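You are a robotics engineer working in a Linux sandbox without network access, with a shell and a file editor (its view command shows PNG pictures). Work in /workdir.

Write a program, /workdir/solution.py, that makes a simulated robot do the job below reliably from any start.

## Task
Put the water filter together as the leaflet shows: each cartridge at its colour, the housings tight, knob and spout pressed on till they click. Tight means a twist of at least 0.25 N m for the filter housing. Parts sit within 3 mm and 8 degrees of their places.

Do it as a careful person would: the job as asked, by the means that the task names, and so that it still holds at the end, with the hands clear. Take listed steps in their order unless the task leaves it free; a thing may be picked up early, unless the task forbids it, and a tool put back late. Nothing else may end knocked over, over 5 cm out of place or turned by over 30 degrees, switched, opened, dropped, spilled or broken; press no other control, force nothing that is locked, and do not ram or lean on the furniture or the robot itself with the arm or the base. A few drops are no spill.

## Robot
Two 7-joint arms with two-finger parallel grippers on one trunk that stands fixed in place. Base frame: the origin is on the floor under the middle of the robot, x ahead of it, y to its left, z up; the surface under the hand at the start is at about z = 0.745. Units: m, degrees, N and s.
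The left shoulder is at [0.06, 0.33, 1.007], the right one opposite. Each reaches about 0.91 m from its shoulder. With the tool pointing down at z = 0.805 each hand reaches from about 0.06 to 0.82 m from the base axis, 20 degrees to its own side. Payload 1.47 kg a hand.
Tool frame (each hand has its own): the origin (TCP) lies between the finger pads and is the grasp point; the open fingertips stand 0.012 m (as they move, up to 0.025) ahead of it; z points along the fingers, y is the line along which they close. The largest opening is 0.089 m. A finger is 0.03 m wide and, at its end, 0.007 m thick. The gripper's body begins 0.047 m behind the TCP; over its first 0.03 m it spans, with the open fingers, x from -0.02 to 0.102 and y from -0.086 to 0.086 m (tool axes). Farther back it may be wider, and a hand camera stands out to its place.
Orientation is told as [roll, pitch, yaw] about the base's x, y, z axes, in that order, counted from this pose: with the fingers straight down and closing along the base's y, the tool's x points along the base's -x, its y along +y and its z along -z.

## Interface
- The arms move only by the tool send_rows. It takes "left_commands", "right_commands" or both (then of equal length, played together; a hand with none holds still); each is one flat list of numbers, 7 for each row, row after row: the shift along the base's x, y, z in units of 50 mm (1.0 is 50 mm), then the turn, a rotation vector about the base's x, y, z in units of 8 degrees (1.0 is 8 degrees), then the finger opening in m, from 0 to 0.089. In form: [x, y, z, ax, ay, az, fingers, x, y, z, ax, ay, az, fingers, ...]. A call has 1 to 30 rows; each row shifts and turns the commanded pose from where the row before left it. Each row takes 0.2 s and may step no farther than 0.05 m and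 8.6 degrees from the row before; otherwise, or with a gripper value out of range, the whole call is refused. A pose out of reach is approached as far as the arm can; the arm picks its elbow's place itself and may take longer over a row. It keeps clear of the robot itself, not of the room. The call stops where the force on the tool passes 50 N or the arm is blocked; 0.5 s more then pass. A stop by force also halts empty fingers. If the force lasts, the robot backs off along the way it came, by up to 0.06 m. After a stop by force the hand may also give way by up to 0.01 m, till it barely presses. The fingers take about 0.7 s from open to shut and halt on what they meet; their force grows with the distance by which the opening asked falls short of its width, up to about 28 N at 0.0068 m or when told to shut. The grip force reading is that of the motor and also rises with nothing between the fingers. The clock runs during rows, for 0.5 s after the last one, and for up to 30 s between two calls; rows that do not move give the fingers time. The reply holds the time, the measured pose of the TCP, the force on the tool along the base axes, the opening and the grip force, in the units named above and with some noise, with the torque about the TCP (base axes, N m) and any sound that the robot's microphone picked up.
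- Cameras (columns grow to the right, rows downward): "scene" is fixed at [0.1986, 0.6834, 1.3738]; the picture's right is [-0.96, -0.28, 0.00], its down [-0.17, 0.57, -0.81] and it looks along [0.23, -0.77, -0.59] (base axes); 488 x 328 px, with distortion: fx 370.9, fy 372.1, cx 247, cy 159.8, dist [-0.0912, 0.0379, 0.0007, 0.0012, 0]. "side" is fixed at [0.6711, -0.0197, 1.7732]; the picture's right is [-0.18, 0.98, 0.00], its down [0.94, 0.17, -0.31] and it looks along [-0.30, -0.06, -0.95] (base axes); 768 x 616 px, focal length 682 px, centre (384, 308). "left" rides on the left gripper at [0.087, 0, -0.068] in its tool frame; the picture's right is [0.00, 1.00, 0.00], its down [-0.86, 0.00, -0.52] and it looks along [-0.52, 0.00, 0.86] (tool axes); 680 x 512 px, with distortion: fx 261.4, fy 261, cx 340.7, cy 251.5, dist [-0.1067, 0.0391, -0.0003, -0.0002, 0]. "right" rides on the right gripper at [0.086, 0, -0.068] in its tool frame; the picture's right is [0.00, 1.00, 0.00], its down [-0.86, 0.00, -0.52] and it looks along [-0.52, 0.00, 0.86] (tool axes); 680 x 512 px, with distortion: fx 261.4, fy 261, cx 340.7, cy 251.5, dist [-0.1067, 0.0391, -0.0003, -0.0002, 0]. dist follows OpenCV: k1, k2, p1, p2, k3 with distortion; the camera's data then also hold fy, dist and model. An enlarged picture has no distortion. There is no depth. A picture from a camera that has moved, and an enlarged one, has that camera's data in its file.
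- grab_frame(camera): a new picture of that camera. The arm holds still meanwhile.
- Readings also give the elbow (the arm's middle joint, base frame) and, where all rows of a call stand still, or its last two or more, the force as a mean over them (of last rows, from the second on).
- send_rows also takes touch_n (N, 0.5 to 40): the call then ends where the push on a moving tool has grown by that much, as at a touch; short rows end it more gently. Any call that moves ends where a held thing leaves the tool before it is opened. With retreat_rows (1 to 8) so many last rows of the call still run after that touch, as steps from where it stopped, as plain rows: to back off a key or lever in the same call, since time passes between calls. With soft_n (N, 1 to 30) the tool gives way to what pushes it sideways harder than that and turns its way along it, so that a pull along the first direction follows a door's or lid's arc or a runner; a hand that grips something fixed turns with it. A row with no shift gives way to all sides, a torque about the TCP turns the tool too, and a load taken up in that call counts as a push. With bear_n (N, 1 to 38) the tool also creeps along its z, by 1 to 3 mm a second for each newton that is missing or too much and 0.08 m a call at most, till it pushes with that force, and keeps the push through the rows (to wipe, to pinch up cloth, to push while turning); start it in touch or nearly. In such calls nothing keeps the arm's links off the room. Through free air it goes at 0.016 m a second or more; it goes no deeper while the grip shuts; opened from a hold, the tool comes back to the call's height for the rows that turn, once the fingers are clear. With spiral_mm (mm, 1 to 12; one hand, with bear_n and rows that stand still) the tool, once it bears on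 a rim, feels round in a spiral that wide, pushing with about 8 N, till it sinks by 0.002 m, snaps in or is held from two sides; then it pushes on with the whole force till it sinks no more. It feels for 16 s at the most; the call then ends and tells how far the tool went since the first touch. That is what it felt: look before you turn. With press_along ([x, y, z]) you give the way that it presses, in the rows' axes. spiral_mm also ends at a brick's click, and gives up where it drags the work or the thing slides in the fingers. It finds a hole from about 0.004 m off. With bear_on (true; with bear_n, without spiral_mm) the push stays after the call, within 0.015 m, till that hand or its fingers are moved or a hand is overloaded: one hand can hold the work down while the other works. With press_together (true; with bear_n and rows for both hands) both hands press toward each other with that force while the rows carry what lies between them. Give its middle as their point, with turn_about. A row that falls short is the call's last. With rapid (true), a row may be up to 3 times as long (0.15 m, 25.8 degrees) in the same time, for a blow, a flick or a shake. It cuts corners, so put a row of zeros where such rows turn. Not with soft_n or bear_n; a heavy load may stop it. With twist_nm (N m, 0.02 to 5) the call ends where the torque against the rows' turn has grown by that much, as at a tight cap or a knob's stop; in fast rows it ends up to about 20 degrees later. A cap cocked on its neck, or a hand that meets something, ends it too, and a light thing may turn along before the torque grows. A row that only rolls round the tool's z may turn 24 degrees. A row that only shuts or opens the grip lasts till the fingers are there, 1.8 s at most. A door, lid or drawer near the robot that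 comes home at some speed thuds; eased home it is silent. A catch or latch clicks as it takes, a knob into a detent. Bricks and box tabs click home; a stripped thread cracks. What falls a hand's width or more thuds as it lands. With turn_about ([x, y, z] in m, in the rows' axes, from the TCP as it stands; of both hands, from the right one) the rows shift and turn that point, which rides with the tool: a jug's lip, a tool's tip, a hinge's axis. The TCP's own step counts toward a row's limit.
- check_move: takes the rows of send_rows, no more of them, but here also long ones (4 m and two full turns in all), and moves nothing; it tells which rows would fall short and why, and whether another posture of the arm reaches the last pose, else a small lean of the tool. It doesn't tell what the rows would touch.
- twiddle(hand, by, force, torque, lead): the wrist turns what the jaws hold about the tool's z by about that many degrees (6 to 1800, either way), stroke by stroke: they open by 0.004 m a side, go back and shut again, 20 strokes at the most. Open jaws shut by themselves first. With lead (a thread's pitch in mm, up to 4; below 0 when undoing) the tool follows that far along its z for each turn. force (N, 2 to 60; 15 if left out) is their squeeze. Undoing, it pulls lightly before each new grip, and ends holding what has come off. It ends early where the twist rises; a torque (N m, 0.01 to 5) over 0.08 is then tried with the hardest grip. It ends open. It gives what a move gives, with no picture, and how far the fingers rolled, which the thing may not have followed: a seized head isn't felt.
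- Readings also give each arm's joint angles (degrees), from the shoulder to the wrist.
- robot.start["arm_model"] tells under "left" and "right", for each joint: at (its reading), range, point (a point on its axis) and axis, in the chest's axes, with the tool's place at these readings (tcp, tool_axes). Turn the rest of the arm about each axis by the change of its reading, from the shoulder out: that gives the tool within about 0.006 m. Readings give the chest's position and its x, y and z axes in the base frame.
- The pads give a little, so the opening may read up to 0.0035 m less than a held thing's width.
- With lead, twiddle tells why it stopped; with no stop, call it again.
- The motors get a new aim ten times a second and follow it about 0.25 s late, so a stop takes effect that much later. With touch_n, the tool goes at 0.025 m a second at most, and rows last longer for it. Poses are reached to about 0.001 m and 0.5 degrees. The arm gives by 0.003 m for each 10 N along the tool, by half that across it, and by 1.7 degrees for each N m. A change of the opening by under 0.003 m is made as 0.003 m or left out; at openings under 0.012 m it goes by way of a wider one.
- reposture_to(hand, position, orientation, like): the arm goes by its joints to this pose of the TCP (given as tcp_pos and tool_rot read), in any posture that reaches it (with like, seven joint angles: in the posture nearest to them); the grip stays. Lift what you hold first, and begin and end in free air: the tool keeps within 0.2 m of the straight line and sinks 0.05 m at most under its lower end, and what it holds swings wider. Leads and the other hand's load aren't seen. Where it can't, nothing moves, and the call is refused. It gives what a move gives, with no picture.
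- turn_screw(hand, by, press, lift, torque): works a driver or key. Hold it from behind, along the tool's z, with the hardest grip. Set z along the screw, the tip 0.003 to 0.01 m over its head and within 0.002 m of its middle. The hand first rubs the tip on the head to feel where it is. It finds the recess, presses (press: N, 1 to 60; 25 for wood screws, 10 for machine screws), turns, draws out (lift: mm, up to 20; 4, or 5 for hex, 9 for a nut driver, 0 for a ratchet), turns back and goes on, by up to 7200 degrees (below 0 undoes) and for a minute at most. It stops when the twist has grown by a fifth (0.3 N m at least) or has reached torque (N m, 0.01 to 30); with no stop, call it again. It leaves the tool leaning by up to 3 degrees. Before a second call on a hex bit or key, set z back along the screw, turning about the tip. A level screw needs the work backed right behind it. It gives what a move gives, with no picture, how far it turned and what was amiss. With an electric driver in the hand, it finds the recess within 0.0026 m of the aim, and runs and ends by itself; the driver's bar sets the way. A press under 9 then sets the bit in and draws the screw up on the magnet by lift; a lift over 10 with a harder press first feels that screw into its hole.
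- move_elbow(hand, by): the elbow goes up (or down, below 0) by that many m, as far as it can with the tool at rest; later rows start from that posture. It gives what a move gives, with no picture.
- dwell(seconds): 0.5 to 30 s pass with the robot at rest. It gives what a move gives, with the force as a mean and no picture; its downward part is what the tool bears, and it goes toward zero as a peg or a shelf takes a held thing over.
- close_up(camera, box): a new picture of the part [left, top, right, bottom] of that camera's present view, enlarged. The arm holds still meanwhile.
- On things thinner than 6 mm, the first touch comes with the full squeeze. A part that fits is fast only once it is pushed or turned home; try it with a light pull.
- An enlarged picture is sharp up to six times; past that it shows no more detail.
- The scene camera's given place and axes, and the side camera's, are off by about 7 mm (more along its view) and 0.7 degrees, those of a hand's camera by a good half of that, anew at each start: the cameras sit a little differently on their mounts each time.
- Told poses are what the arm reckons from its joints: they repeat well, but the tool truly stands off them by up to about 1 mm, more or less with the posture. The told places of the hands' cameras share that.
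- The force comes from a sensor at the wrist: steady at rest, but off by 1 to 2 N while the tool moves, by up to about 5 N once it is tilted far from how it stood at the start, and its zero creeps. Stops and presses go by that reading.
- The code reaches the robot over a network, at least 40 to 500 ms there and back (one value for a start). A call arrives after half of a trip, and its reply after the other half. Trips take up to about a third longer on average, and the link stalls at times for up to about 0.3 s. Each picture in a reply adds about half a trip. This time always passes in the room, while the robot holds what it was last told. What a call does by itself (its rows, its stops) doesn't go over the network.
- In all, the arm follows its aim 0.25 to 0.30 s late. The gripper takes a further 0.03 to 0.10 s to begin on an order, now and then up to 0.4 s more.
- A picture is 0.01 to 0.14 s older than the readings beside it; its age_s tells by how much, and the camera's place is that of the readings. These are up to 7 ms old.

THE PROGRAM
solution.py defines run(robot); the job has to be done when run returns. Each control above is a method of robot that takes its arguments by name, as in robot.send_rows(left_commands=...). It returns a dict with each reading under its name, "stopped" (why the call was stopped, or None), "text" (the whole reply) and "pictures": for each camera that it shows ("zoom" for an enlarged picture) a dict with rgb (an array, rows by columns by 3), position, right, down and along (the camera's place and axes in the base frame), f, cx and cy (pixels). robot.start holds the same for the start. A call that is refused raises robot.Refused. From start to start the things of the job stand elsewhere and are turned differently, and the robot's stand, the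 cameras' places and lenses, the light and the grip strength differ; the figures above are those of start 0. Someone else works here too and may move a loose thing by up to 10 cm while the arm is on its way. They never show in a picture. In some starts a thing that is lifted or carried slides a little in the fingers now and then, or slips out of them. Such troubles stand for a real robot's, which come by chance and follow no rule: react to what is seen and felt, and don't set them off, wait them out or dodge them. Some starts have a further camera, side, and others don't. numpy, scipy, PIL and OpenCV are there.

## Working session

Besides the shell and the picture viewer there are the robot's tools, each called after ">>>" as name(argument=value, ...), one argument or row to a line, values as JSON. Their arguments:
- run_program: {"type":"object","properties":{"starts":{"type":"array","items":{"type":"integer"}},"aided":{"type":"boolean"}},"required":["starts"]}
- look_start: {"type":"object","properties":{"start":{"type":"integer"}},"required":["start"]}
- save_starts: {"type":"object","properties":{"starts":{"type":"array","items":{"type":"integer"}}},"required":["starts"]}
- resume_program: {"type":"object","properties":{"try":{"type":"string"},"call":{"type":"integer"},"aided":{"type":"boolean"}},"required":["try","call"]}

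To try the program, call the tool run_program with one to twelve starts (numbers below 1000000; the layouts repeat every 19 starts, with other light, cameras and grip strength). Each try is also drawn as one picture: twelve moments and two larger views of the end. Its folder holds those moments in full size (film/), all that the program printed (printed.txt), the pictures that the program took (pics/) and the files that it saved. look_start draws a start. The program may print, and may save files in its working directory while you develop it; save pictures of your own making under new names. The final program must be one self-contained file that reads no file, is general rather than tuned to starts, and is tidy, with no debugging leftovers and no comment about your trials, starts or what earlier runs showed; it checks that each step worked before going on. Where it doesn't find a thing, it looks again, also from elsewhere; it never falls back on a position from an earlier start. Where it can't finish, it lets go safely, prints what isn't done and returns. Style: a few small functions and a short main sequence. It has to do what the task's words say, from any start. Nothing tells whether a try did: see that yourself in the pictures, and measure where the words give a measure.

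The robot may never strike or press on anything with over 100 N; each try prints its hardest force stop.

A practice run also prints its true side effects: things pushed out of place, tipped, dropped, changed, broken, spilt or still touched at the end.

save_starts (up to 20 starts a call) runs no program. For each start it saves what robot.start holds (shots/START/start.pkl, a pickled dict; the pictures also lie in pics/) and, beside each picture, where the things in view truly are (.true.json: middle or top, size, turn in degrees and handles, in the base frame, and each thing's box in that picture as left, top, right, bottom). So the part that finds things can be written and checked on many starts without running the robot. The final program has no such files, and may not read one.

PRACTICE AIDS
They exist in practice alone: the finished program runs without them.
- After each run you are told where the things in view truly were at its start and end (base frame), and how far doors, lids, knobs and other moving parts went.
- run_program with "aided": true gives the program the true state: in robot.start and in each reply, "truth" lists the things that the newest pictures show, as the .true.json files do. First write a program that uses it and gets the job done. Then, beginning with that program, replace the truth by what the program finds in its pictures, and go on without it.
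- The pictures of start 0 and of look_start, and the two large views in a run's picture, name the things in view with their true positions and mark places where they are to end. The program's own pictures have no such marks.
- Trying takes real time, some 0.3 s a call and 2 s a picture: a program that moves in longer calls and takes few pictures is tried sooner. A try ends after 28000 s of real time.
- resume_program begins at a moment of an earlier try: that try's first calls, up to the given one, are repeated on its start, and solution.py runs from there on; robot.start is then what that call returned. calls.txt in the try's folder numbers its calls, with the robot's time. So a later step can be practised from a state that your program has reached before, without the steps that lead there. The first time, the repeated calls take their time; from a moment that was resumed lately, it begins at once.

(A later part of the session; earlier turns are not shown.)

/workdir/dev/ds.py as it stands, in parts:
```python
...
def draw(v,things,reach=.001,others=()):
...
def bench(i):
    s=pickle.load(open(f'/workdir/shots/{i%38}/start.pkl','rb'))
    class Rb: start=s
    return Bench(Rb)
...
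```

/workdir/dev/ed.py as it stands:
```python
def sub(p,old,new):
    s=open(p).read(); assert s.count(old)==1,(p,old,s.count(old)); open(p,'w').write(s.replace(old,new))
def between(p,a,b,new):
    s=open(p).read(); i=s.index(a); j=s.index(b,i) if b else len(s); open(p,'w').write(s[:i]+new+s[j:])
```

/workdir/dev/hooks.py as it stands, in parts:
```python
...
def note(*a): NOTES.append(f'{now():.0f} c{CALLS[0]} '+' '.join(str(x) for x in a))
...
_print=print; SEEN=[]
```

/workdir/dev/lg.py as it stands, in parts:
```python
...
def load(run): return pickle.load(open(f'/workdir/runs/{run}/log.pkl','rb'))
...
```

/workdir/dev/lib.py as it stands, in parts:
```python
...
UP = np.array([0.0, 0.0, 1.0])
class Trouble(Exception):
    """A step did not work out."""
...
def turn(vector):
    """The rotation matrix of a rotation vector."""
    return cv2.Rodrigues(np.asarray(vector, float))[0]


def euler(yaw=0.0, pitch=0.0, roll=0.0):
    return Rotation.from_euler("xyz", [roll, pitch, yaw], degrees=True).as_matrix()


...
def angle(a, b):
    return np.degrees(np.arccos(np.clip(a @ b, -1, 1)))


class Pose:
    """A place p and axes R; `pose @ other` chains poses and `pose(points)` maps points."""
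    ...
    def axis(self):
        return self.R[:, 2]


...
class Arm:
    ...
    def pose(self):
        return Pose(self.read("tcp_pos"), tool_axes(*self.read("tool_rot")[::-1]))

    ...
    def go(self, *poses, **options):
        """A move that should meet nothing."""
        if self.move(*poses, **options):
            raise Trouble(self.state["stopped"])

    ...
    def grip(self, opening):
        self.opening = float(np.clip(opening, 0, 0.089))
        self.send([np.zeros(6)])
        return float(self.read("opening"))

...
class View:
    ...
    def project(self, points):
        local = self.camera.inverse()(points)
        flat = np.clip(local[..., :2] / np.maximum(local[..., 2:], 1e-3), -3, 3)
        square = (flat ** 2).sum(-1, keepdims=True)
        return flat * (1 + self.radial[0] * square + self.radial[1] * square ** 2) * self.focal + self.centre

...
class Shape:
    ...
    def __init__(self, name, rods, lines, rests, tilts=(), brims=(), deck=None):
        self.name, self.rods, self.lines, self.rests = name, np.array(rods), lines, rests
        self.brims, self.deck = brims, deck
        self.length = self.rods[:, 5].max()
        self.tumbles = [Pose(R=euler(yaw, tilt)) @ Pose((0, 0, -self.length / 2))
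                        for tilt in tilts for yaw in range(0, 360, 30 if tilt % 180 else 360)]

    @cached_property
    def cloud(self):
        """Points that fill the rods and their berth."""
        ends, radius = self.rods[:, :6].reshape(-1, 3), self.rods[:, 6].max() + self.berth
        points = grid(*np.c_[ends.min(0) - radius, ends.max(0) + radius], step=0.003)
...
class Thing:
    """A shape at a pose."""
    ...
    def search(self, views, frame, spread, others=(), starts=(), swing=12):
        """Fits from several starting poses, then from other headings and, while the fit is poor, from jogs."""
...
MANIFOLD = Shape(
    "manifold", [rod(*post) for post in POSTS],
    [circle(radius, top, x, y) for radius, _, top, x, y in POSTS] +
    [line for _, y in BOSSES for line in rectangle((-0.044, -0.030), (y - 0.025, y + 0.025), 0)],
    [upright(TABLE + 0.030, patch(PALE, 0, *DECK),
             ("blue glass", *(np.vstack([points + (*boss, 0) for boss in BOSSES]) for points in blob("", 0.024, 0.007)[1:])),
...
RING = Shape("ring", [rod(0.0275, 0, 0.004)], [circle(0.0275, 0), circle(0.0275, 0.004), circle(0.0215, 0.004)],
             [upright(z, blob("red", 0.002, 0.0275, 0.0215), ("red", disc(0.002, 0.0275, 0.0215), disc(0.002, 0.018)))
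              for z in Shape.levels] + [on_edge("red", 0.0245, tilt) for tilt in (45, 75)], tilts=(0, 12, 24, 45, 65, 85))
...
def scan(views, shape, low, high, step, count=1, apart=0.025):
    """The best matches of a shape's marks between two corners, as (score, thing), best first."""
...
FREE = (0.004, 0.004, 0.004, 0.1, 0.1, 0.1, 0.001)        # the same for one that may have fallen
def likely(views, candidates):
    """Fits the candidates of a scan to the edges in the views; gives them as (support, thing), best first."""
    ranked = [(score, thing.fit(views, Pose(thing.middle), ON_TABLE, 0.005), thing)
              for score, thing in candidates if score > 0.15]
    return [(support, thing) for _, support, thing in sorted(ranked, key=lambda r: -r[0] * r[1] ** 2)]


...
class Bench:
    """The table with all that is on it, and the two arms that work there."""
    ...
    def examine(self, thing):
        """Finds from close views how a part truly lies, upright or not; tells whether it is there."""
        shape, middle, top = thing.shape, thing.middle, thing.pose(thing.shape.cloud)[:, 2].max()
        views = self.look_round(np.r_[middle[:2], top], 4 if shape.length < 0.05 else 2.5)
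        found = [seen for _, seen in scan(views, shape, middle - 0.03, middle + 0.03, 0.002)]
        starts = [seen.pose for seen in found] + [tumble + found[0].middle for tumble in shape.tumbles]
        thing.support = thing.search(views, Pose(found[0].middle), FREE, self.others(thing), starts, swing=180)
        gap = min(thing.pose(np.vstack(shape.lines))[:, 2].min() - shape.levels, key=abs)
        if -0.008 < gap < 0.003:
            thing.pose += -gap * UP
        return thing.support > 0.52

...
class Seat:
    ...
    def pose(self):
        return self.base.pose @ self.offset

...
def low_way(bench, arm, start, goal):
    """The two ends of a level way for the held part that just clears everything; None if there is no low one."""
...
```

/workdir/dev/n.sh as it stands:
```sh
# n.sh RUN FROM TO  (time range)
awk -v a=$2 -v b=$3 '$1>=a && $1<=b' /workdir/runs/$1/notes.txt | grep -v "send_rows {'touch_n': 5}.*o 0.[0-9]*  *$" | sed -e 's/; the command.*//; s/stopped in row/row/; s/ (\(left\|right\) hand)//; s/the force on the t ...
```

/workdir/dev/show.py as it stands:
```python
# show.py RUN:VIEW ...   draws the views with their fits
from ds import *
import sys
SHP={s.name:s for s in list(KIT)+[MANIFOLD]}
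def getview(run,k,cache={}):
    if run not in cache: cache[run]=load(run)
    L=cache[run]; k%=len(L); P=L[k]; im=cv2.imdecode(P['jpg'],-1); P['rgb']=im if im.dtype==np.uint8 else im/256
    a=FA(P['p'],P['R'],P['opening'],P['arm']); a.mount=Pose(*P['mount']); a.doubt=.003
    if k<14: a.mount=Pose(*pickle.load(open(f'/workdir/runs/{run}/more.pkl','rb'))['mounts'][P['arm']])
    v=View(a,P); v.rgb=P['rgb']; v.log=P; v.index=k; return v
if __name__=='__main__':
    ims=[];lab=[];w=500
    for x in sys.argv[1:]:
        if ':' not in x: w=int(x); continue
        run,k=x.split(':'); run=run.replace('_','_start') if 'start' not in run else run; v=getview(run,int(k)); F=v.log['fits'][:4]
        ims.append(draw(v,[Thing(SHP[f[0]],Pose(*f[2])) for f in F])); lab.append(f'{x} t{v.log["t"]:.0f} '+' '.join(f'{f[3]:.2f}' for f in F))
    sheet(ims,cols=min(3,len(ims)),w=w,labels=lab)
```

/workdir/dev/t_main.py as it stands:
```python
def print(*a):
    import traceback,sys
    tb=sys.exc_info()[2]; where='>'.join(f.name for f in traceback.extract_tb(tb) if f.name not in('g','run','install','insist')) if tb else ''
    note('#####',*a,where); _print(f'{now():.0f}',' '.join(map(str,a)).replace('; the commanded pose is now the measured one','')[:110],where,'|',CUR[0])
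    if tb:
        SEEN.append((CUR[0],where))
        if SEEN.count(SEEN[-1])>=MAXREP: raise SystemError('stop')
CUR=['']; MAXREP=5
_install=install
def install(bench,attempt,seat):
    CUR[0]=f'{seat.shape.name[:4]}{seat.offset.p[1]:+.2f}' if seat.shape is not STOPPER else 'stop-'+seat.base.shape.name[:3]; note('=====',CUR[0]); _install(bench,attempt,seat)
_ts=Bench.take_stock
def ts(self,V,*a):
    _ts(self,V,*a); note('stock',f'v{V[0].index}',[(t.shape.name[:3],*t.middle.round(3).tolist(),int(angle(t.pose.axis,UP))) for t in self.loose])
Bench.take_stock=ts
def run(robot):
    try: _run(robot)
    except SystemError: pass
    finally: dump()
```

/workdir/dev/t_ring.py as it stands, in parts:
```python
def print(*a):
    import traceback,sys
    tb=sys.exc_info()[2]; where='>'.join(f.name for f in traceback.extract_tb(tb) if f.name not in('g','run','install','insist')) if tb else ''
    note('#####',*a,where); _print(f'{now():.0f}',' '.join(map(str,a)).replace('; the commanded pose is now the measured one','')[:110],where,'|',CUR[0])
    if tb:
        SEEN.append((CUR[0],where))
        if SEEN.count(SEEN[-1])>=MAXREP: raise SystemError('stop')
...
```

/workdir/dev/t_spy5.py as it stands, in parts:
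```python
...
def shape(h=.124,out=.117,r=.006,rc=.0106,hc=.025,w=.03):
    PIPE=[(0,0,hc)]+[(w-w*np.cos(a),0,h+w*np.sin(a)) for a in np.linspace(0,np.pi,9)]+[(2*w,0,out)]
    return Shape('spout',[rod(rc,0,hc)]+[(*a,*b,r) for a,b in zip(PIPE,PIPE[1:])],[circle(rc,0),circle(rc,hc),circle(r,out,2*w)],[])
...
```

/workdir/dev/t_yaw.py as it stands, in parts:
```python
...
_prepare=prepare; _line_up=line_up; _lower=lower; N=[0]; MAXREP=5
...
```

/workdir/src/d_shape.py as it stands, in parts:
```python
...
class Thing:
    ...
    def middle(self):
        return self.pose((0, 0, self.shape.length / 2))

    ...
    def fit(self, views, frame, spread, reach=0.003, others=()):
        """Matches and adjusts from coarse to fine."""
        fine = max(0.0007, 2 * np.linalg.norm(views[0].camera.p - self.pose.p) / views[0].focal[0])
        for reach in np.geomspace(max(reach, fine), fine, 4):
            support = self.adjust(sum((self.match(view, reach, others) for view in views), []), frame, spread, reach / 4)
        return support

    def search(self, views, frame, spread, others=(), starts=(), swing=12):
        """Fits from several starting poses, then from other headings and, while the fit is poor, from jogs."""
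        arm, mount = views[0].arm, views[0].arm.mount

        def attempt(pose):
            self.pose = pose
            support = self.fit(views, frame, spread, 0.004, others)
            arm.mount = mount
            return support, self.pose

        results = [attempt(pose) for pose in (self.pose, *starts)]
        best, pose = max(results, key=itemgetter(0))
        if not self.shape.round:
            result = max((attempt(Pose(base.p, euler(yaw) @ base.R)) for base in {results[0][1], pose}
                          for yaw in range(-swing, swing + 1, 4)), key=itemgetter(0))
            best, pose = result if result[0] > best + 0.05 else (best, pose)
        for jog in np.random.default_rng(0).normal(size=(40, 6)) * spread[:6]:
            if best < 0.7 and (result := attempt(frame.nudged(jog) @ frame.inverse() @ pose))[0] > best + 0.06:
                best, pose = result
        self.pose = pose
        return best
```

View /workdir/view/m1.png

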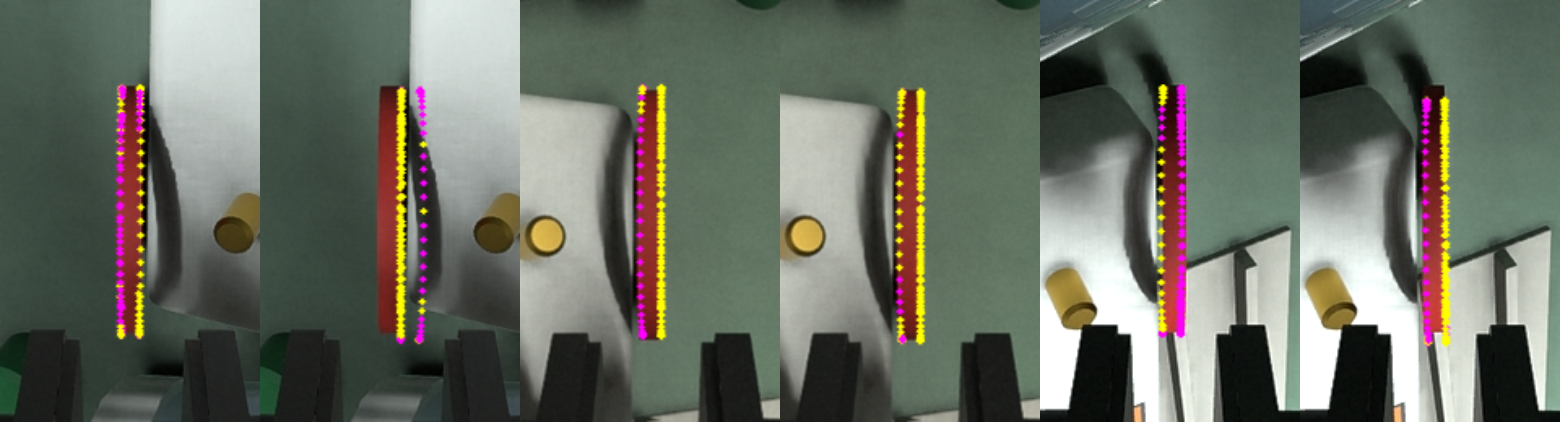

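```bash
cd /workdir; python - <<'E'
import sys; sys.path.insert(0,'dev')
from ed import *
sub('src/d_shape.py','''        def attempt(pose):
            self.pose = pose
            support = self.fit(views, frame, spread, 0.004, others)
''','''        def attempt(pose, reach=0.004):
            self.pose = pose
            support = self.fit(views, frame, spread, reach, others)
''')
sub('src/d_shape.py','''        results = [attempt(pose) for pose in (self.pose, *starts)]
''','''        guess = self.pose
        results = [attempt(pose) for pose in (guess, *starts)] + [attempt(guess, 0.0015)]
''')
E
cat dev/t_main.py > dev/t_drops.py; cat >> dev/t_drops.py <<'E'
# practice only: opens the fingers at a random point of the way, to try the recovery
RNG=None; TODO={}; _carry=carry; _prepare=prepare; MAXREP=6
PLAN={'ring':(0,1,2),'all':range(14),'stop':range(9),'knob':(12,13)}['ring']; TIMES=2
def prepare(bench,attempt):
    global RNG
    S=_prepare(bench,attempt); RNG=np.random.default_rng(int(bench.manifold.pose.p[0]*1e7)); return [S[k] for k in PLAN]
def carry(bench,arm,goal):
    TODO.setdefault(CUR[0],TIMES)
    way=low_way(bench,arm,arm.pose,goal)
    if not(way and TODO[CUR[0]]): return _carry(bench,arm,goal)
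    TODO[CUR[0]]-=1; u=RNG.uniform(.15,1); t=Rotation.from_matrix(way[1].R@way[0].R.T).as_rotvec()
    arm.go(way[0]); arm.go(Pose(way[0].p+u*(way[1].p-way[0].p),turn(u*t)@way[0].R))
    arm.grip(arm.style.opening); arm.held=None; raise Trouble(f'released at {u:.2f}')
def ts(self,V,*a):
    _ts(self,V,*a); note('stock',f'v{V[0].index}')
    if a: _print('   ',[(*t.middle.round(3).tolist(),int(angle(t.pose.axis,UP))) for t in self.loose if t.shape is a[0]])
Bench.take_stock=ts
E
sh mk.sh t_drops
```

```text
(no output)
```

>>> run_program(
  starts=[93,89,88],
)

```text
start 93: the program ran to its end; ended at 1036 s after 460 calls; force stops 0; side effects: none; picture: runs/055_start93/film.png
truly, at the start (base frame, m): seal ring middle [0.332, 0.021, 0.758], turned 5.0 degrees; sediment cartridge middle [0.426, 0.111, 0.792], turned 154.0 degrees; cartridge stopper middle [0.558, -0.135, 0.757], turned 156.0 degrees; seal ring middle [0.34, -0.066, 0.758], turned 5.0 degrees; carbon cartridge middle [0.523, 0.276, 0.792], turned -30.0 degrees; cartridge stopper middle [0.41, 0.192, 0.757], turned 128.0 degrees; seal ring middle [0.348, -0.153, 0.758], turned 5.0 degrees; ceramic cartridge middle [0.338, 0.111, 0.792], turned 156.0 degrees; cartridge stopper middle [0.563, 0.02, 0.757], turned 32.0 degrees; filter housing middle [0.666, -0.358, 0.771], turned 90.0 degrees; filter housing middle [0.502, -0.439, 0.771], turned 45.0 degrees; filter housing middle [0.435, -0.298, 0.771], turned -74.0 degrees; swan spout middle [0.55, -0.24, 0.835], turned -90.0 degrees; tap knob middle [0.327, -0.314, 0.755], turned 19.0 degrees; spout stand middle [0.55, -0.225, 0.759], turned -90.0 degrees; seal rest middle [0.34, -0.066, 0.75], turned -85.0 degrees
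truly, at the end (base frame, m): seal ring middle [0.425, -0.065, 0.777], turned -109.0 degrees; sediment cartridge middle [0.426, 0.111, 0.792], turned 154.0 degrees; cartridge stopper middle [0.558, -0.135, 0.757], turned 156.0 degrees; seal ring middle [0.425, -0.15, 0.777], turned -60.0 degrees; carbon cartridge middle [0.523, 0.276, 0.792], turned -30.0 degrees; cartridge stopper middle [0.41, 0.192, 0.757], turned 128.0 degrees; seal ring middle [0.425, 0.02, 0.777], turned -55.0 degrees; ceramic cartridge middle [0.338, 0.111, 0.792], turned 156.0 degrees; cartridge stopper middle [0.563, 0.02, 0.757], turned 32.0 degrees; filter housing middle [0.666, -0.358, 0.771], turned 90.0 degrees; filter housing middle [0.502, -0.439, 0.771], turned 45.0 degrees; filter housing middle [0.435, -0.298, 0.771], turned -74.0 degrees; swan spout middle [0.55, -0.24, 0.835], turned -90.0 degrees; tap knob middle [0.327, -0.316, 0.755], turned 19.0 degrees; seal rest middle [0.338, -0.066, 0.75], turned -85.0 degrees; ribbed roller middle [0.305, 0.36, 0.765], turned -90.0 degrees
170 Trouble with the ring: stopped in row 5 (right hand): the held thing left the tool put>carry>go | ring+0.09
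    [(0.333, 0.02, 0.758, 0), (0.347, -0.154, 0.758, 0), (0.345, -0.065, 0.758, 0)]
330 Trouble with the ring: released at 0.56 put>carry | ring+0.09
    [(0.333, 0.02, 0.758, 0), (0.345, -0.065, 0.758, 0), (0.298, -0.274, 0.747, 0)]
540 Trouble with the ring: released at 0.19 put>carry | ring+0.00
    [(0.344, -0.065, 0.758, 0), (0.254, -0.04, 0.747, 0)]
678 Trouble with the ring: released at 1.00 put>carry | ring+0.00
    [(0.344, -0.065, 0.758, 0), (0.425, -0.066, 0.777, 0)]
822 Trouble with the ring: released at 0.53 put>carry | ring-0.09
    [(0.358, -0.115, 0.762, 34)]
947 Trouble with the ring: released at 0.73 put>carry | ring-0.09
    [(0.425, -0.151, 0.777, 0)]

start 89: the program ran to its end; ended at 1693 s after 765 calls; force stops 0; side effects: none; picture: runs/055_start89/film.png
truly, at the start (base frame, m): seal ring middle [0.414, 0.13, 0.758], turned -7.0 degrees; sediment cartridge middle [0.714, 0.266, 0.792], turned -13.0 degrees; cartridge stopper middle [0.675, 0.192, 0.757], turned 157.0 degrees; seal ring middle [0.403, 0.044, 0.758], turned -7.0 degrees; carbon cartridge middle [0.608, 0.348, 0.792], turned 112.0 degrees; cartridge stopper middle [0.478, 0.299, 0.757], turned -30.0 degrees; seal ring middle [0.392, -0.043, 0.758], turned -7.0 degrees; ceramic cartridge middle [0.548, 0.285, 0.792], turned -15.0 degrees; cartridge stopper middle [0.432, 0.229, 0.757], turned -124.0 degrees; filter housing middle [0.562, -0.174, 0.771], turned -118.0 degrees; filter housing middle [0.63, -0.295, 0.771], turned 123.0 degrees; filter housing middle [0.422, -0.181, 0.771], turned 63.0 degrees; swan spout middle [0.635, -0.004, 0.835], turned -110.0 degrees; tap knob middle [0.35, -0.133, 0.755], turned -153.0 degrees; seal rest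 middle [0.403, 0.044, 0.75], turned -97.0 degrees; spout stand middle [0.641, 0.011, 0.759], turned -110.0 degrees
truly, at the end (base frame, m): 
169 Trouble with the ring: released at 0.98 put>carry | ring+0.09
    [(0.392, -0.043, 0.758, 0), (0.404, 0.043, 0.758, 0)]
407 Trouble with the ring: released at 0.20 put>carry | ring+0.09
    [(0.392, -0.043, 0.758, 0), (0.444, 0.063, 0.753, 12), (0.527, 0.165, 0.785, 16)]
657 Trouble with the ring: released at 0.26 put>carry | ring+0.00
    [(0.417, 0.119, 0.758, 0)]
832 Trouble with the ring: released at 0.24 put>carry | ring+0.00
    [(0.436, 0.114, 0.755, 17)]
1022 Trouble with the ring: it is not in sight take | ring-0.09
    []
1149 Trouble with the ring: it is not in sight take | ring-0.09
    []
1291 Trouble with the ring: it is not in sight take | ring-0.09
    []
1414 Trouble with the ring: it is not in sight take | ring-0.09
    []
1536 Trouble with the ring: it is not in sight take | ring-0.09
    []
1693 Trouble with the ring: it is not in sight take | ring-0.09

start 88: the program ran to its end; ended at 1956 s after 904 calls; force stops 0; side effects: none; picture: runs/055_start88/film.png
truly, at the start (base frame, m): seal ring middle [0.462, 0.033, 0.758], turned -8.0 degrees; sediment cartridge middle [0.737, 0.091, 0.792], turned 54.0 degrees; cartridge stopper middle [0.462, 0.121, 0.757], turned -8.0 degrees; seal ring middle [0.45, -0.053, 0.758], turned -8.0 degrees; carbon cartridge middle [0.667, 0.185, 0.792], turned -106.0 degrees; cartridge stopper middle [0.496, 0.189, 0.757], turned -38.0 degrees; seal ring middle [0.438, -0.14, 0.758], turned -8.0 degrees; ceramic cartridge middle [0.567, 0.166, 0.792], turned -93.0 degrees; cartridge stopper middle [0.69, 0.329, 0.757], turned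 -65.0 degrees; filter housing middle [0.651, -0.247, 0.815], turned 9.0 degrees; filter housing middle [0.66, -0.377, 0.771], turned -138.0 degrees; filter housing middle [0.494, -0.363, 0.771], turned -16.0 degrees; swan spout middle [0.727, -0.065, 0.835], turned -68.0 degrees; tap knob middle [0.41, -0.28, 0.755], turned -139.0 degrees; seal rest middle [0.45, -0.053, 0.75], turned -98.0 degrees; ribbed roller middle [0.455, 0.41, 0.765], turned -90.0 degrees
truly, at the end (base frame, m): 
164 Trouble with the ring: released at 0.82 put>carry | ring+0.09
    [(0.438, -0.139, 0.758, 0), (0.45, -0.053, 0.758, 0), (0.778, 0.127, 0.772, 89)]
332 Trouble with the ring: released at 0.70 put>carry | ring+0.09
    [(0.438, -0.139, 0.758, 0), (0.778, 0.127, 0.772, 89), (0.483, 0.006, 0.755, 17)]
534 Trouble with the ring: released at 0.17 put>carry | ring+0.00
    [(0.778, 0.127, 0.773, 89), (0.467, -0.105, 0.755, 16)]
674 Trouble with the ring: released at 0.66 put>carry | ring+0.00
    [(0.778, 0.127, 0.773, 89), (0.473, -0.047, 0.755, 18)]
928 Trouble with the ring: released at 0.42 put>carry | ring-0.09
    [(0.584, 0.128, 0.764, 38)]
1112 Trouble with the ring: released at 0.56 put>carry | ring-0.09
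    []
1272 Trouble with the ring: it is not in sight take | ring-0.09
    []
1445 Trouble with the ring: it is not in sight take | ring-0.09
    []
1590 Trouble with the ring: it is not in sight take | ring-0.09
    []
1762 Trouble with the ring: it is not in sight take | ring-0.09
    []
1956 Trouble with the ring: it is not in sight take | ring-0.09
1956 Not done: the ring and all that comes after it  | ring-0.09
```

```bash
cd /workdir; python - <<'E'
import cv2,numpy as np,glob
rows=[]
for r in ('055_start89','055_start88'):
    F=sorted(glob.glob(f'runs/{r}/film/*.png')); print([f.split('/')[-1] for f in F])
    rows.append(np.hstack([cv2.resize(cv2.imread(F[k]),(732,492)) for k in (-4,-1)]))
cv2.imwrite('view/m1.png',np.vstack(rows))
E
grep -n "released\|low_way\|thud\|heard" runs/055_start89/notes.txt | head -4 | cut -c1-160;  grep -n "released\|low_way\|thud\|heard" runs/055_start88/notes.txt | tail -3 | cut -c1-160
```

```text
['00_0s.png', '01_38s.png', '02_80s.png', '03_176s.png', '04_278s.png', '05_399s.png', '06_554s.png', '07_769s.png', '08_1035s.png', '09_1290s.png', '10_1516s.png', '11_1693s.png']
['00_0s.png', '01_45s.png', '02_95s.png', '03_167s.png', '04_289s.png', '05_446s.png', '06_699s.png', '07_925s.png', '08_1154s.png', '09_1350s.png', '10_1666s.png', '11_1956s.png']
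17:164 c78 low_way [0.426 0.147 0.879] [0.533 0.19  0.879] turn 10 elbow [0.1478 0.2881 1.288 ]
18:169 c81 ##### Trouble with the ring: released at 0.98 put>carry
34:403 c189 low_way [0.417 0.06  0.879] [0.533 0.19  0.879] turn 18 elbow [0.1601 0.2561 1.2772]
35:407 c192 ##### Trouble with the ring: released at 0.20 put>carry
106:928 c438 ##### Trouble with the ring: released at 0.42 put>carry
125:1105 c519 low_way [0.582 0.126 0.902] [ 0.574 -0.079  0.902] turn 171 elbow [0.2509 0.3039 1.2339]
126:1112 c522 ##### Trouble with the ring: released at 0.56 put>carry
```

View /workdir/view/m1.png

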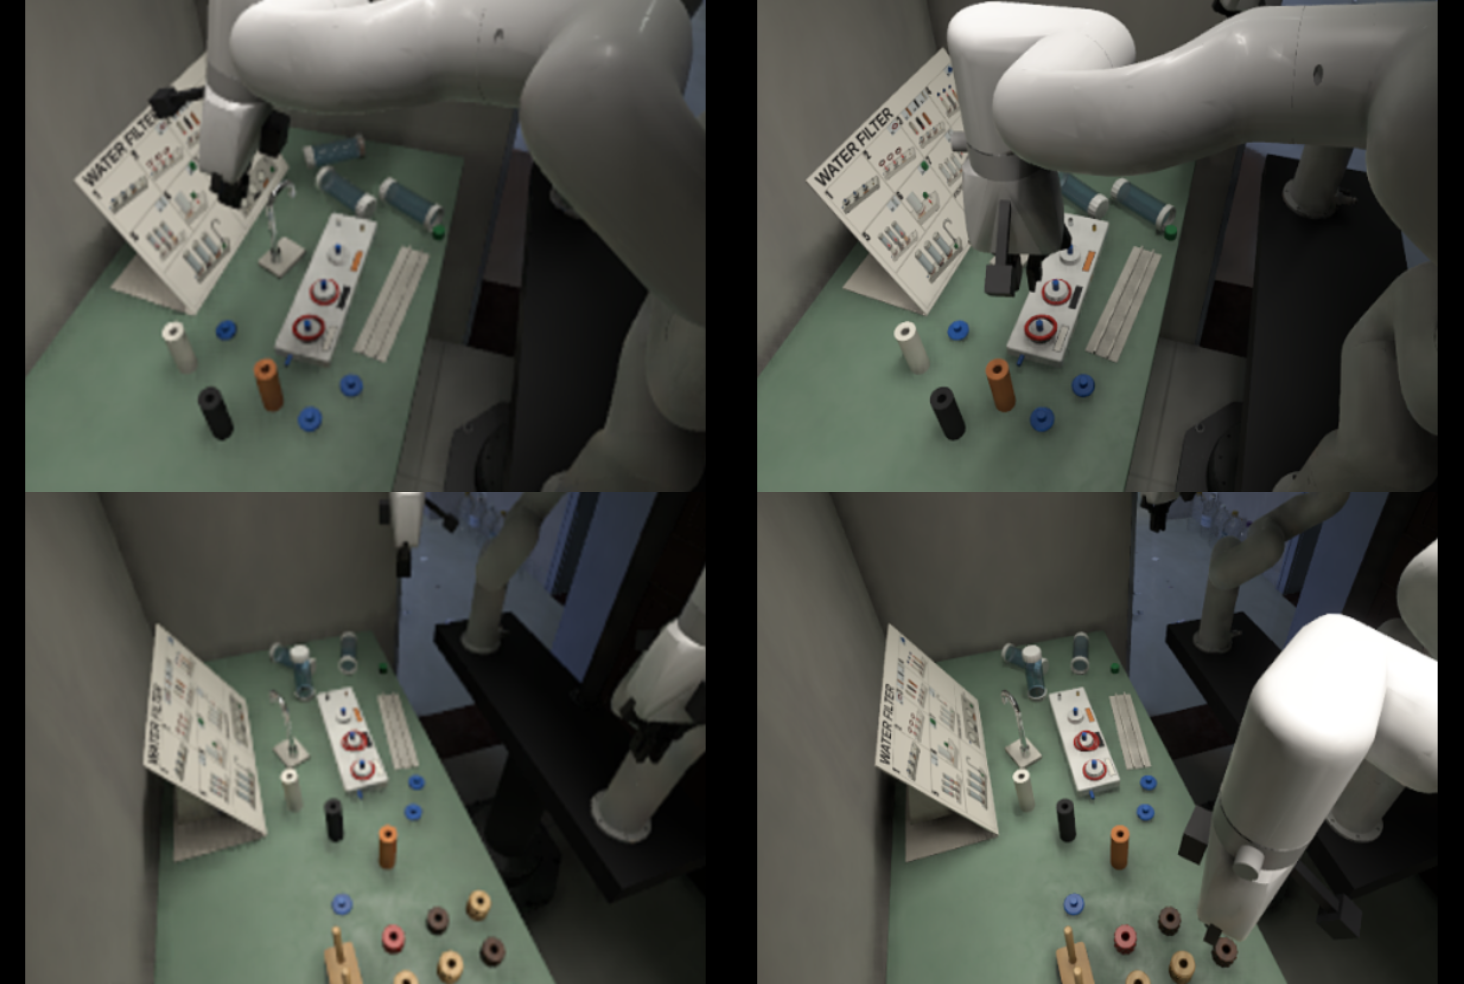

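```bash
cd /workdir; sh dev/n.sh 055_start89 169 560 150 | grep "examine\|choose\|check_seated\|line_up\|touch_n': 3" | head -32; cd dev; python - <<'E'
from show import *
L=load('055_start89'); ks=[k for k,P in enumerate(L) if 169<P['t']<400]; print(ks[0],ks[-1])
V=[getview('055_start89',ks[0]+i) for i in range(6)]
found=scan(V,RING,(.34,-.48),(.88,.55),.003,6); sc={id(t):s for s,t in found}; p0={id(t):t.middle for s,t in found}
for s,t in likely(V,found)[:10]: print(f'{sc[id(t)]:.2f} {s:.2f}',p0[id(t)].round(3),t.middle.round(3),f'{angle(t.pose.axis,UP):.0f}')
E
```

```text
228 c112 fit examine v23 ring 0.95 d [-0.2 -1.1 0.7] r [-0.2 0.1 4.3] at [ 0.3922 -0.0433 0.7567] tilt 0
245 c122 fit examine v25 ring 0.91 d [ 0.2 -0.3 1.2] r [-0. 0.1 61.5] at [0.4037 0.0433 0.7572] tilt 0
262 c130 fit examine v27 spout 0.72 d [0.1 0.1 0.9] r [-0. -0.2 0.2] at [0.6466 0.0246 0.7562] tilt 2
287 c138 fit examine v29 ring 0.46 d [ 0.7 -1. 1.2] r [-0.5 3.3 -2.5] at [0.5271 0.1655 0.7762] tilt 3
306 c146 fit examine v31 ring 0.48 d [ 18.3 -27.1 9.7] r [ 0.6 87.8 -10.8] at [ 0.4041 -0.0252 0.7657] tilt 88
331 c156 fit examine v33 ring 0.37 d [-4.3 25.3 11.4] r [ 15.5 61.4 -26.5] at [0.4057 0.0235 0.7674] tilt 63
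349 c166 fit examine v35 ring 0.92 d [ 3.6 9.7 -17.4] r [ 0.1 -0.1 8.1] at [0.4034 0.0432 0.7576] tilt 0
373 c176 fit examine v37 ring 0.93 d [ -8.3 -29.8 -18.9] r [ 0.1 0.1 92. ] at [ 0.3922 -0.0426 0.7561] tilt 0
373 c176 choose ring [0.404 0.043 0.758] left tilt 0 roll -1 cpu 0.2
466 c223 fit examine v46 ring 0.95 d [0. 0.1 0.3] r [ 0.1 0.1 26.9] at [ 0.3922 -0.0432 0.7564] tilt 0
484 c233 fit examine v48 spout 0.74 d [-0.1 -0.3 0.9] r [ 0.1 0.2 -0.3] at [0.6464 0.0243 0.7563] tilt 2
509 c241 fit examine v50 ring 0.85 d [-1. -0.1 7. ] r [ -3.9 12. -50.2] at [0.4436 0.063 0.752 ] tilt 12
526 c249 fit examine v52 ring 0.43 d [ 0.1 -1. 1.2] r [-0.6 3.3 0.5] at [0.5269 0.1656 0.7762] tilt 3
545 c257 fit examine v54 ring 0.24 d [-4.3 -2.8 6.6] r [ 48.5 7.9 -134. ] at [0.5658 0.5073 0.7709] tilt 83
17 39
0.74 0.66 [ 0.391 -0.042  0.758] [ 0.392 -0.043  0.758] 0
0.74 0.64 [0.403 0.042 0.758] [0.403 0.043 0.758] 0
0.34 0.51 [0.526 0.165 0.777] [0.526 0.166 0.777] 0
0.29 0.52 [0.4   0.048 0.747] [0.4   0.046 0.747] 0
0.24 0.54 [ 0.385 -0.051  0.747] [ 0.388 -0.051  0.747] 0
0.22 0.49 [0.524 0.178 0.771] [0.523 0.178 0.771] 75
0.22 0.41 [0.518 0.166 0.766] [0.52  0.164 0.766] 45
0.16 0.43 [0.385 0.003 0.758] [0.386 0.002 0.758] 0
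0.16 0.43 [0.409 0.    0.758] [0.411 0.    0.758] 0
0.15 0.40 [0.397 0.033 0.777] [0.4   0.033 0.777] 0
```

```bash
cd /workdir; python - <<'E'
import sys; sys.path.insert(0,'dev')
from ed import *
sub('src/d_shape.py','''        self.tumbles = [Pose(R=euler(yaw, tilt)) @ Pose((0, 0, -self.length / 2))
                        for tilt in tilts for yaw in range(0, 360, 30 if tilt % 180 else 360)]
''','''        self.tumbles = [Pose(R=euler(yaw, tilt)) @ Pose((0, 0, -self.length / 2))
                        for tilt in tilts for yaw in range(0, 360, 30 if tilt % 180 else 360)]

    def foot(self, pose):
        """The height of the lowest point at this pose."""
        return pose(np.vstack(self.lines))[:, 2].min()
''')
sub('src/f_bench.py','''        starts = [seen.pose for seen in found] + [tumble + found[0].middle for tumble in shape.tumbles]
''','''        place, floor = found[0].middle[:2], shape.foot(found[0].pose)
        starts = [seen.pose for seen in found] + [tumble + (*place, floor - shape.foot(tumble)) for tumble in shape.tumbles]
''')
sub('src/f_bench.py','''min(thing.pose(np.vstack(shape.lines))[:, 2].min() - shape.levels, key=abs)''','''min(shape.foot(thing.pose) - shape.levels, key=abs)''')
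E
cat src/*.py > dev/lib.py; cd dev; cat > t_ex7.py <<'E'
from show import *
import re,time
for run in sys.argv[1:]:
    man=Thing(MANIFOLD,Pose(*pickle.load(open(f'/workdir/runs/{run}/more.pkl','rb'))['manifold'])); seen=[]
    for l in open(f'/workdir/runs/{run}/notes.txt'):
        m=re.search(r'fit examine v(\d+) (\w+)[a-z ]* ([\d.]+)',l)
        if not m or m[2]=='spout': continue
        k=int(m[1]); V=[getview(run,k),getview(run,k+1)]; V[1].arm=V[0].arm; F=V[0].log['fits'][0]; shape=SHP[F[0]]
        t=Thing(shape,Pose(*F[1])); middle=t.middle; old=Thing(shape,Pose(*F[2]))
        if (shape is RING and angle(old.pose.axis,UP)<2 and F[3]>.85) or abs(middle[1])>.42 or any(np.linalg.norm(middle-s)<.004 for s in seen): continue
        seen.append(middle); t0=time.time()
        found=[s for _,s in scan(V,shape,middle-.03,middle+.03,.002)]
        place,floor=found[0].middle[:2],shape.foot(found[0].pose)
        s=t.search(V,Pose(found[0].middle),FREE,[man],[x.pose for x in found]+[u+(*place,floor-shape.foot(u)) for u in shape.tumbles],swing=180)
        print(run[-2:],k,shape.name[:4],f'old {F[3]:.2f}',old.middle.round(3),f'{angle(old.pose.axis,UP):.0f}',f'new {s:.2f}',t.middle.round(3),f'{angle(t.pose.axis,UP):.0f} {time.time()-t0:.0f}s',flush=True)
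E
(OMP_NUM_THREADS=1 python t_ex7.py 055_start89 055_start93 > /tmp/g1 2>&1 & OMP_NUM_THREADS=1 python t_ex7.py 055_start88 > /tmp/g2 2>&1; wait); cat /tmp/g1 /tmp/g2
```

```text
89 29 ring old 0.46 [0.527 0.166 0.778] 3 new 0.46 [0.527 0.166 0.778] 3 3s
89 31 ring old 0.48 [ 0.406 -0.025  0.766] 88 new 0.50 [ 0.39  -0.026  0.771] 59 4s
89 33 ring old 0.37 [0.407 0.023 0.768] 63 new 0.47 [0.404 0.026 0.771] 59 4s
89 50 ring old 0.85 [0.444 0.063 0.754] 12 new 0.85 [0.444 0.063 0.754] 13 2s
89 56 ring old 0.80 [0.527 0.165 0.786] 17 new 0.81 [0.527 0.165 0.786] 17 2s
89 76 ring old 0.45 [0.536 0.172 0.77 ] 22 new 0.36 [0.535 0.178 0.769] 47 3s
89 87 ring old 0.87 [0.436 0.114 0.757] 17 new 0.84 [0.436 0.114 0.757] 17 2s
89 89 ring old 0.87 [0.436 0.114 0.757] 18 new 0.82 [0.436 0.114 0.757] 17 2s
89 93 ring old 0.85 [0.436 0.113 0.756] 17 new 0.83 [0.436 0.113 0.756] 17 2s
89 110 ring old 0.47 [0.529 0.163 0.769] 41 new 0.52 [0.524 0.165 0.786] 11 3s
89 122 ring old 0.46 [0.531 0.175 0.776] 17 new 0.37 [0.535 0.177 0.769] 46 3s
89 124 ring old 0.77 [0.524 0.085 0.778] 1 new 0.70 [0.524 0.084 0.778] 1 3s
89 138 ring old 0.81 [0.525 0.085 0.779] 0 new 0.74 [0.525 0.085 0.778] 1 2s
89 168 ring old 0.50 [0.531 0.163 0.767] 58 new 0.36 [0.521 0.164 0.769] 62 3s
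89 170 ring old 0.49 [0.527 0.173 0.78 ] 28 new 0.41 [0.529 0.176 0.777] 43 3s
89 172 ring old 0.58 [0.524 0.166 0.786] 11 new 0.54 [0.524 0.166 0.786] 11 3s
93 84 ring old 0.80 [ 0.358 -0.115  0.764] 35 new 0.80 [ 0.358 -0.115  0.764] 35 2s
88 31 ring old 0.75 [0.778 0.127 0.772] 90 new 0.40 [0.777 0.133 0.774] 90 4s
88 44 ring old 0.88 [0.778 0.127 0.773] 90 new 0.65 [0.778 0.127 0.773] 90 4s
88 46 ring old 0.87 [0.483 0.006 0.756] 17 new 0.74 [0.483 0.007 0.756] 16 2s
88 62 ring old 0.92 [ 0.467 -0.105  0.755] 17 new 0.92 [ 0.467 -0.105  0.755] 17 2s
88 75 ring old 0.91 [ 0.473 -0.047  0.756] 18 new 0.90 [ 0.473 -0.047  0.756] 18 2s
88 93 ring old 0.69 [0.584 0.128 0.764] 39 new 0.54 [0.584 0.128 0.764] 39 4s
88 95 cera old 0.82 [0.567 0.167 0.793] 0 new 0.82 [0.567 0.167 0.793] 0 0s
88 107 ring old 0.65 [ 0.574 -0.015  0.779] 6 new 0.62 [ 0.574 -0.015  0.779] 3 3s
88 111 ring old 0.24 [0.612 0.407 0.772] 86 new 0.23 [0.612 0.409 0.765] 46 3s
88 113 ring old 0.84 [0.574 0.07  0.778] 0 new 0.79 [0.574 0.07  0.778] 1 2s
88 127 ring old 0.83 [0.574 0.07  0.777] 0 new 0.78 [0.574 0.07  0.777] 1 2s
88 131 ring old 0.66 [ 0.574 -0.015  0.778] 1 new 0.65 [ 0.574 -0.015  0.778] 1 3s
88 133 ring old 0.59 [ 0.574 -0.014  0.777] 7 new 0.63 [ 0.574 -0.015  0.778] 1 3s
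88 143 ring old 0.63 [ 0.574 -0.015  0.778] 0 new 0.60 [ 0.574 -0.015  0.779] 5 3s
88 145 ring old 0.25 [0.613 0.411 0.769] 69 new 0.25 [0.613 0.407 0.773] 85 3s
88 177 ring old 0.23 [0.611 0.412 0.771] 86 new 0.23 [0.614 0.412 0.768] 70 3s
88 181 ring old 0.62 [ 0.574 -0.016  0.779] 2 new 0.62 [ 0.574 -0.016  0.779] 2 3s
```

```bash
cd /workdir/dev; python - <<'E'
from show import *
run='055_start89'; man=Thing(MANIFOLD,Pose(*pickle.load(open(f'/workdir/runs/{run}/more.pkl','rb'))['manifold']))
good=Pose(*getview(run,56).log['fits'][0][2]); ims=[]
V=[getview(run,29),getview(run,30)]; V[1].arm=V[0].arm
for v in V:
    for P in (Pose(*V[0].log['fits'][0][2]),good):
        im=draw(v,[Thing(RING,P)],others=[man]); c=v.project(good.p).astype(int); ims.append(cv2.resize(im[c[1]-130:c[1]+130,c[0]-130:c[0]+130],(390,390)))
cv2.imwrite('../view/m1.png',np.hstack(ims)[:,:,::-1])
t=Thing(RING,good); print('from the good pose',t.search(V,Pose(t.middle),FREE,[man]),t.middle.round(4),t.pose.axis.round(2))
m=np.array([.526,.166,.777])
for s,x in scan(V,RING,m-.03,m+.03,.002): print(round(s,2),x.middle.round(3),x.pose.axis.round(2))
E
```

```text
from the good pose 0.8052805280528053 [0.5269 0.1651 0.7861] [ 0.08 -0.28  0.96]
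0.45 [0.538 0.172 0.771] [-0.93 -0.25  0.26]
0.44 [0.528 0.162 0.777] [0. 0. 1.]
0.43 [0.528 0.159 0.766] [0.   0.71 0.71]
0.35 [0.532 0.14  0.747] [0. 0. 1.]
0.33 [0.532 0.148 0.758] [0. 0. 1.]
```

View /workdir/view/m1.png

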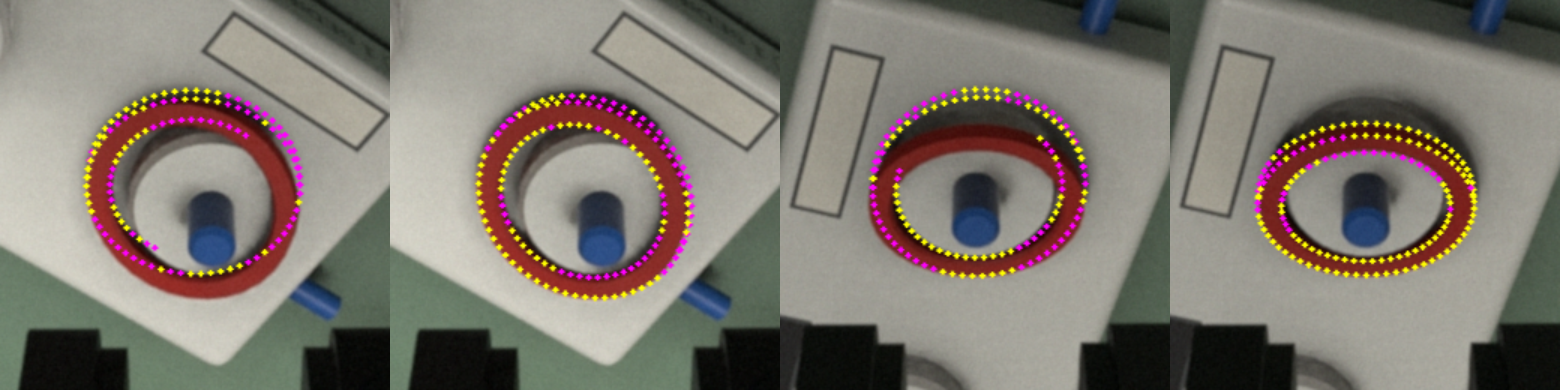

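```bash
cd /workdir/dev; cat > t_ex8.py <<'E'
from show import *
import re,time
for run in sys.argv[1:]:
    man=Thing(MANIFOLD,Pose(*pickle.load(open(f'/workdir/runs/{run}/more.pkl','rb'))['manifold']))
    for k in {'055_start89':(29,52,56,50,87,110),'055_start88':(31,46,93),'055_start93':(84,)}[run]:
        V=[getview(run,k),getview(run,k+1)]; V[1].arm=V[0].arm; F=V[0].log['fits'][0]; shape=SHP[F[0]]
        middle=Thing(shape,Pose(*F[1])).middle; found=[s for _,s in scan(V,shape,middle-.03,middle+.03,.002)]; o=f'{run[-2:]} {k} was {F[3]:.2f}'
        for name,starts in (('mid',[u+x.middle for x in found[:3] for u in shape.tumbles]),('foot',[u+(*x.middle[:2],shape.foot(x.pose)-shape.foot(u)) for x in found[:3] for u in shape.tumbles])):
            t=Thing(shape,Pose(*F[1])); t0=time.time(); s=t.search(V,Pose(found[0].middle),FREE,[man],[x.pose for x in found]+starts,swing=180)
            o+=f' | {name} {s:.2f} {t.middle.round(3)} {angle(t.pose.axis,UP):.0f} {time.time()-t0:.0f}s'
        print(o,flush=True)
E
(OMP_NUM_THREADS=1 python t_ex8.py 055_start89 > /tmp/g1 2>&1 & OMP_NUM_THREADS=1 python t_ex8.py 055_start88 055_start93 > /tmp/g2 2>&1; wait); cat /tmp/g1 /tmp/g2
```

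```text
89 29 was 0.46 | mid 0.46 [0.527 0.166 0.778] 3 5s | foot 0.79 [0.527 0.165 0.786] 17 4s
89 52 was 0.43 | mid 0.61 [0.527 0.166 0.785] 12 6s | foot 0.76 [0.527 0.165 0.786] 17 5s
89 56 was 0.80 | mid 0.48 [0.533 0.17  0.774] 18 6s | foot 0.81 [0.527 0.165 0.786] 17 5s
89 50 was 0.85 | mid 0.85 [0.444 0.063 0.754] 12 5s | foot 0.85 [0.444 0.063 0.754] 13 5s
89 87 was 0.87 | mid 0.87 [0.436 0.114 0.757] 17 5s | foot 0.84 [0.436 0.114 0.757] 17 5s
89 110 was 0.47 | mid 0.45 [0.525 0.162 0.779] 9 6s | foot 0.52 [0.524 0.165 0.786] 11 5s
88 31 was 0.75 | mid 0.64 [0.778 0.127 0.772] 90 6s | foot 0.41 [0.777 0.133 0.774] 90 6s
88 46 was 0.87 | mid 0.87 [0.483 0.006 0.756] 17 5s | foot 0.87 [0.483 0.006 0.755] 17 5s
88 93 was 0.69 | mid 0.54 [0.584 0.128 0.764] 39 6s | foot 0.54 [0.584 0.128 0.764] 39 6s
93 84 was 0.80 | mid 0.80 [ 0.358 -0.115  0.764] 35 5s | foot 0.80 [ 0.358 -0.115  0.764] 35 5s
```

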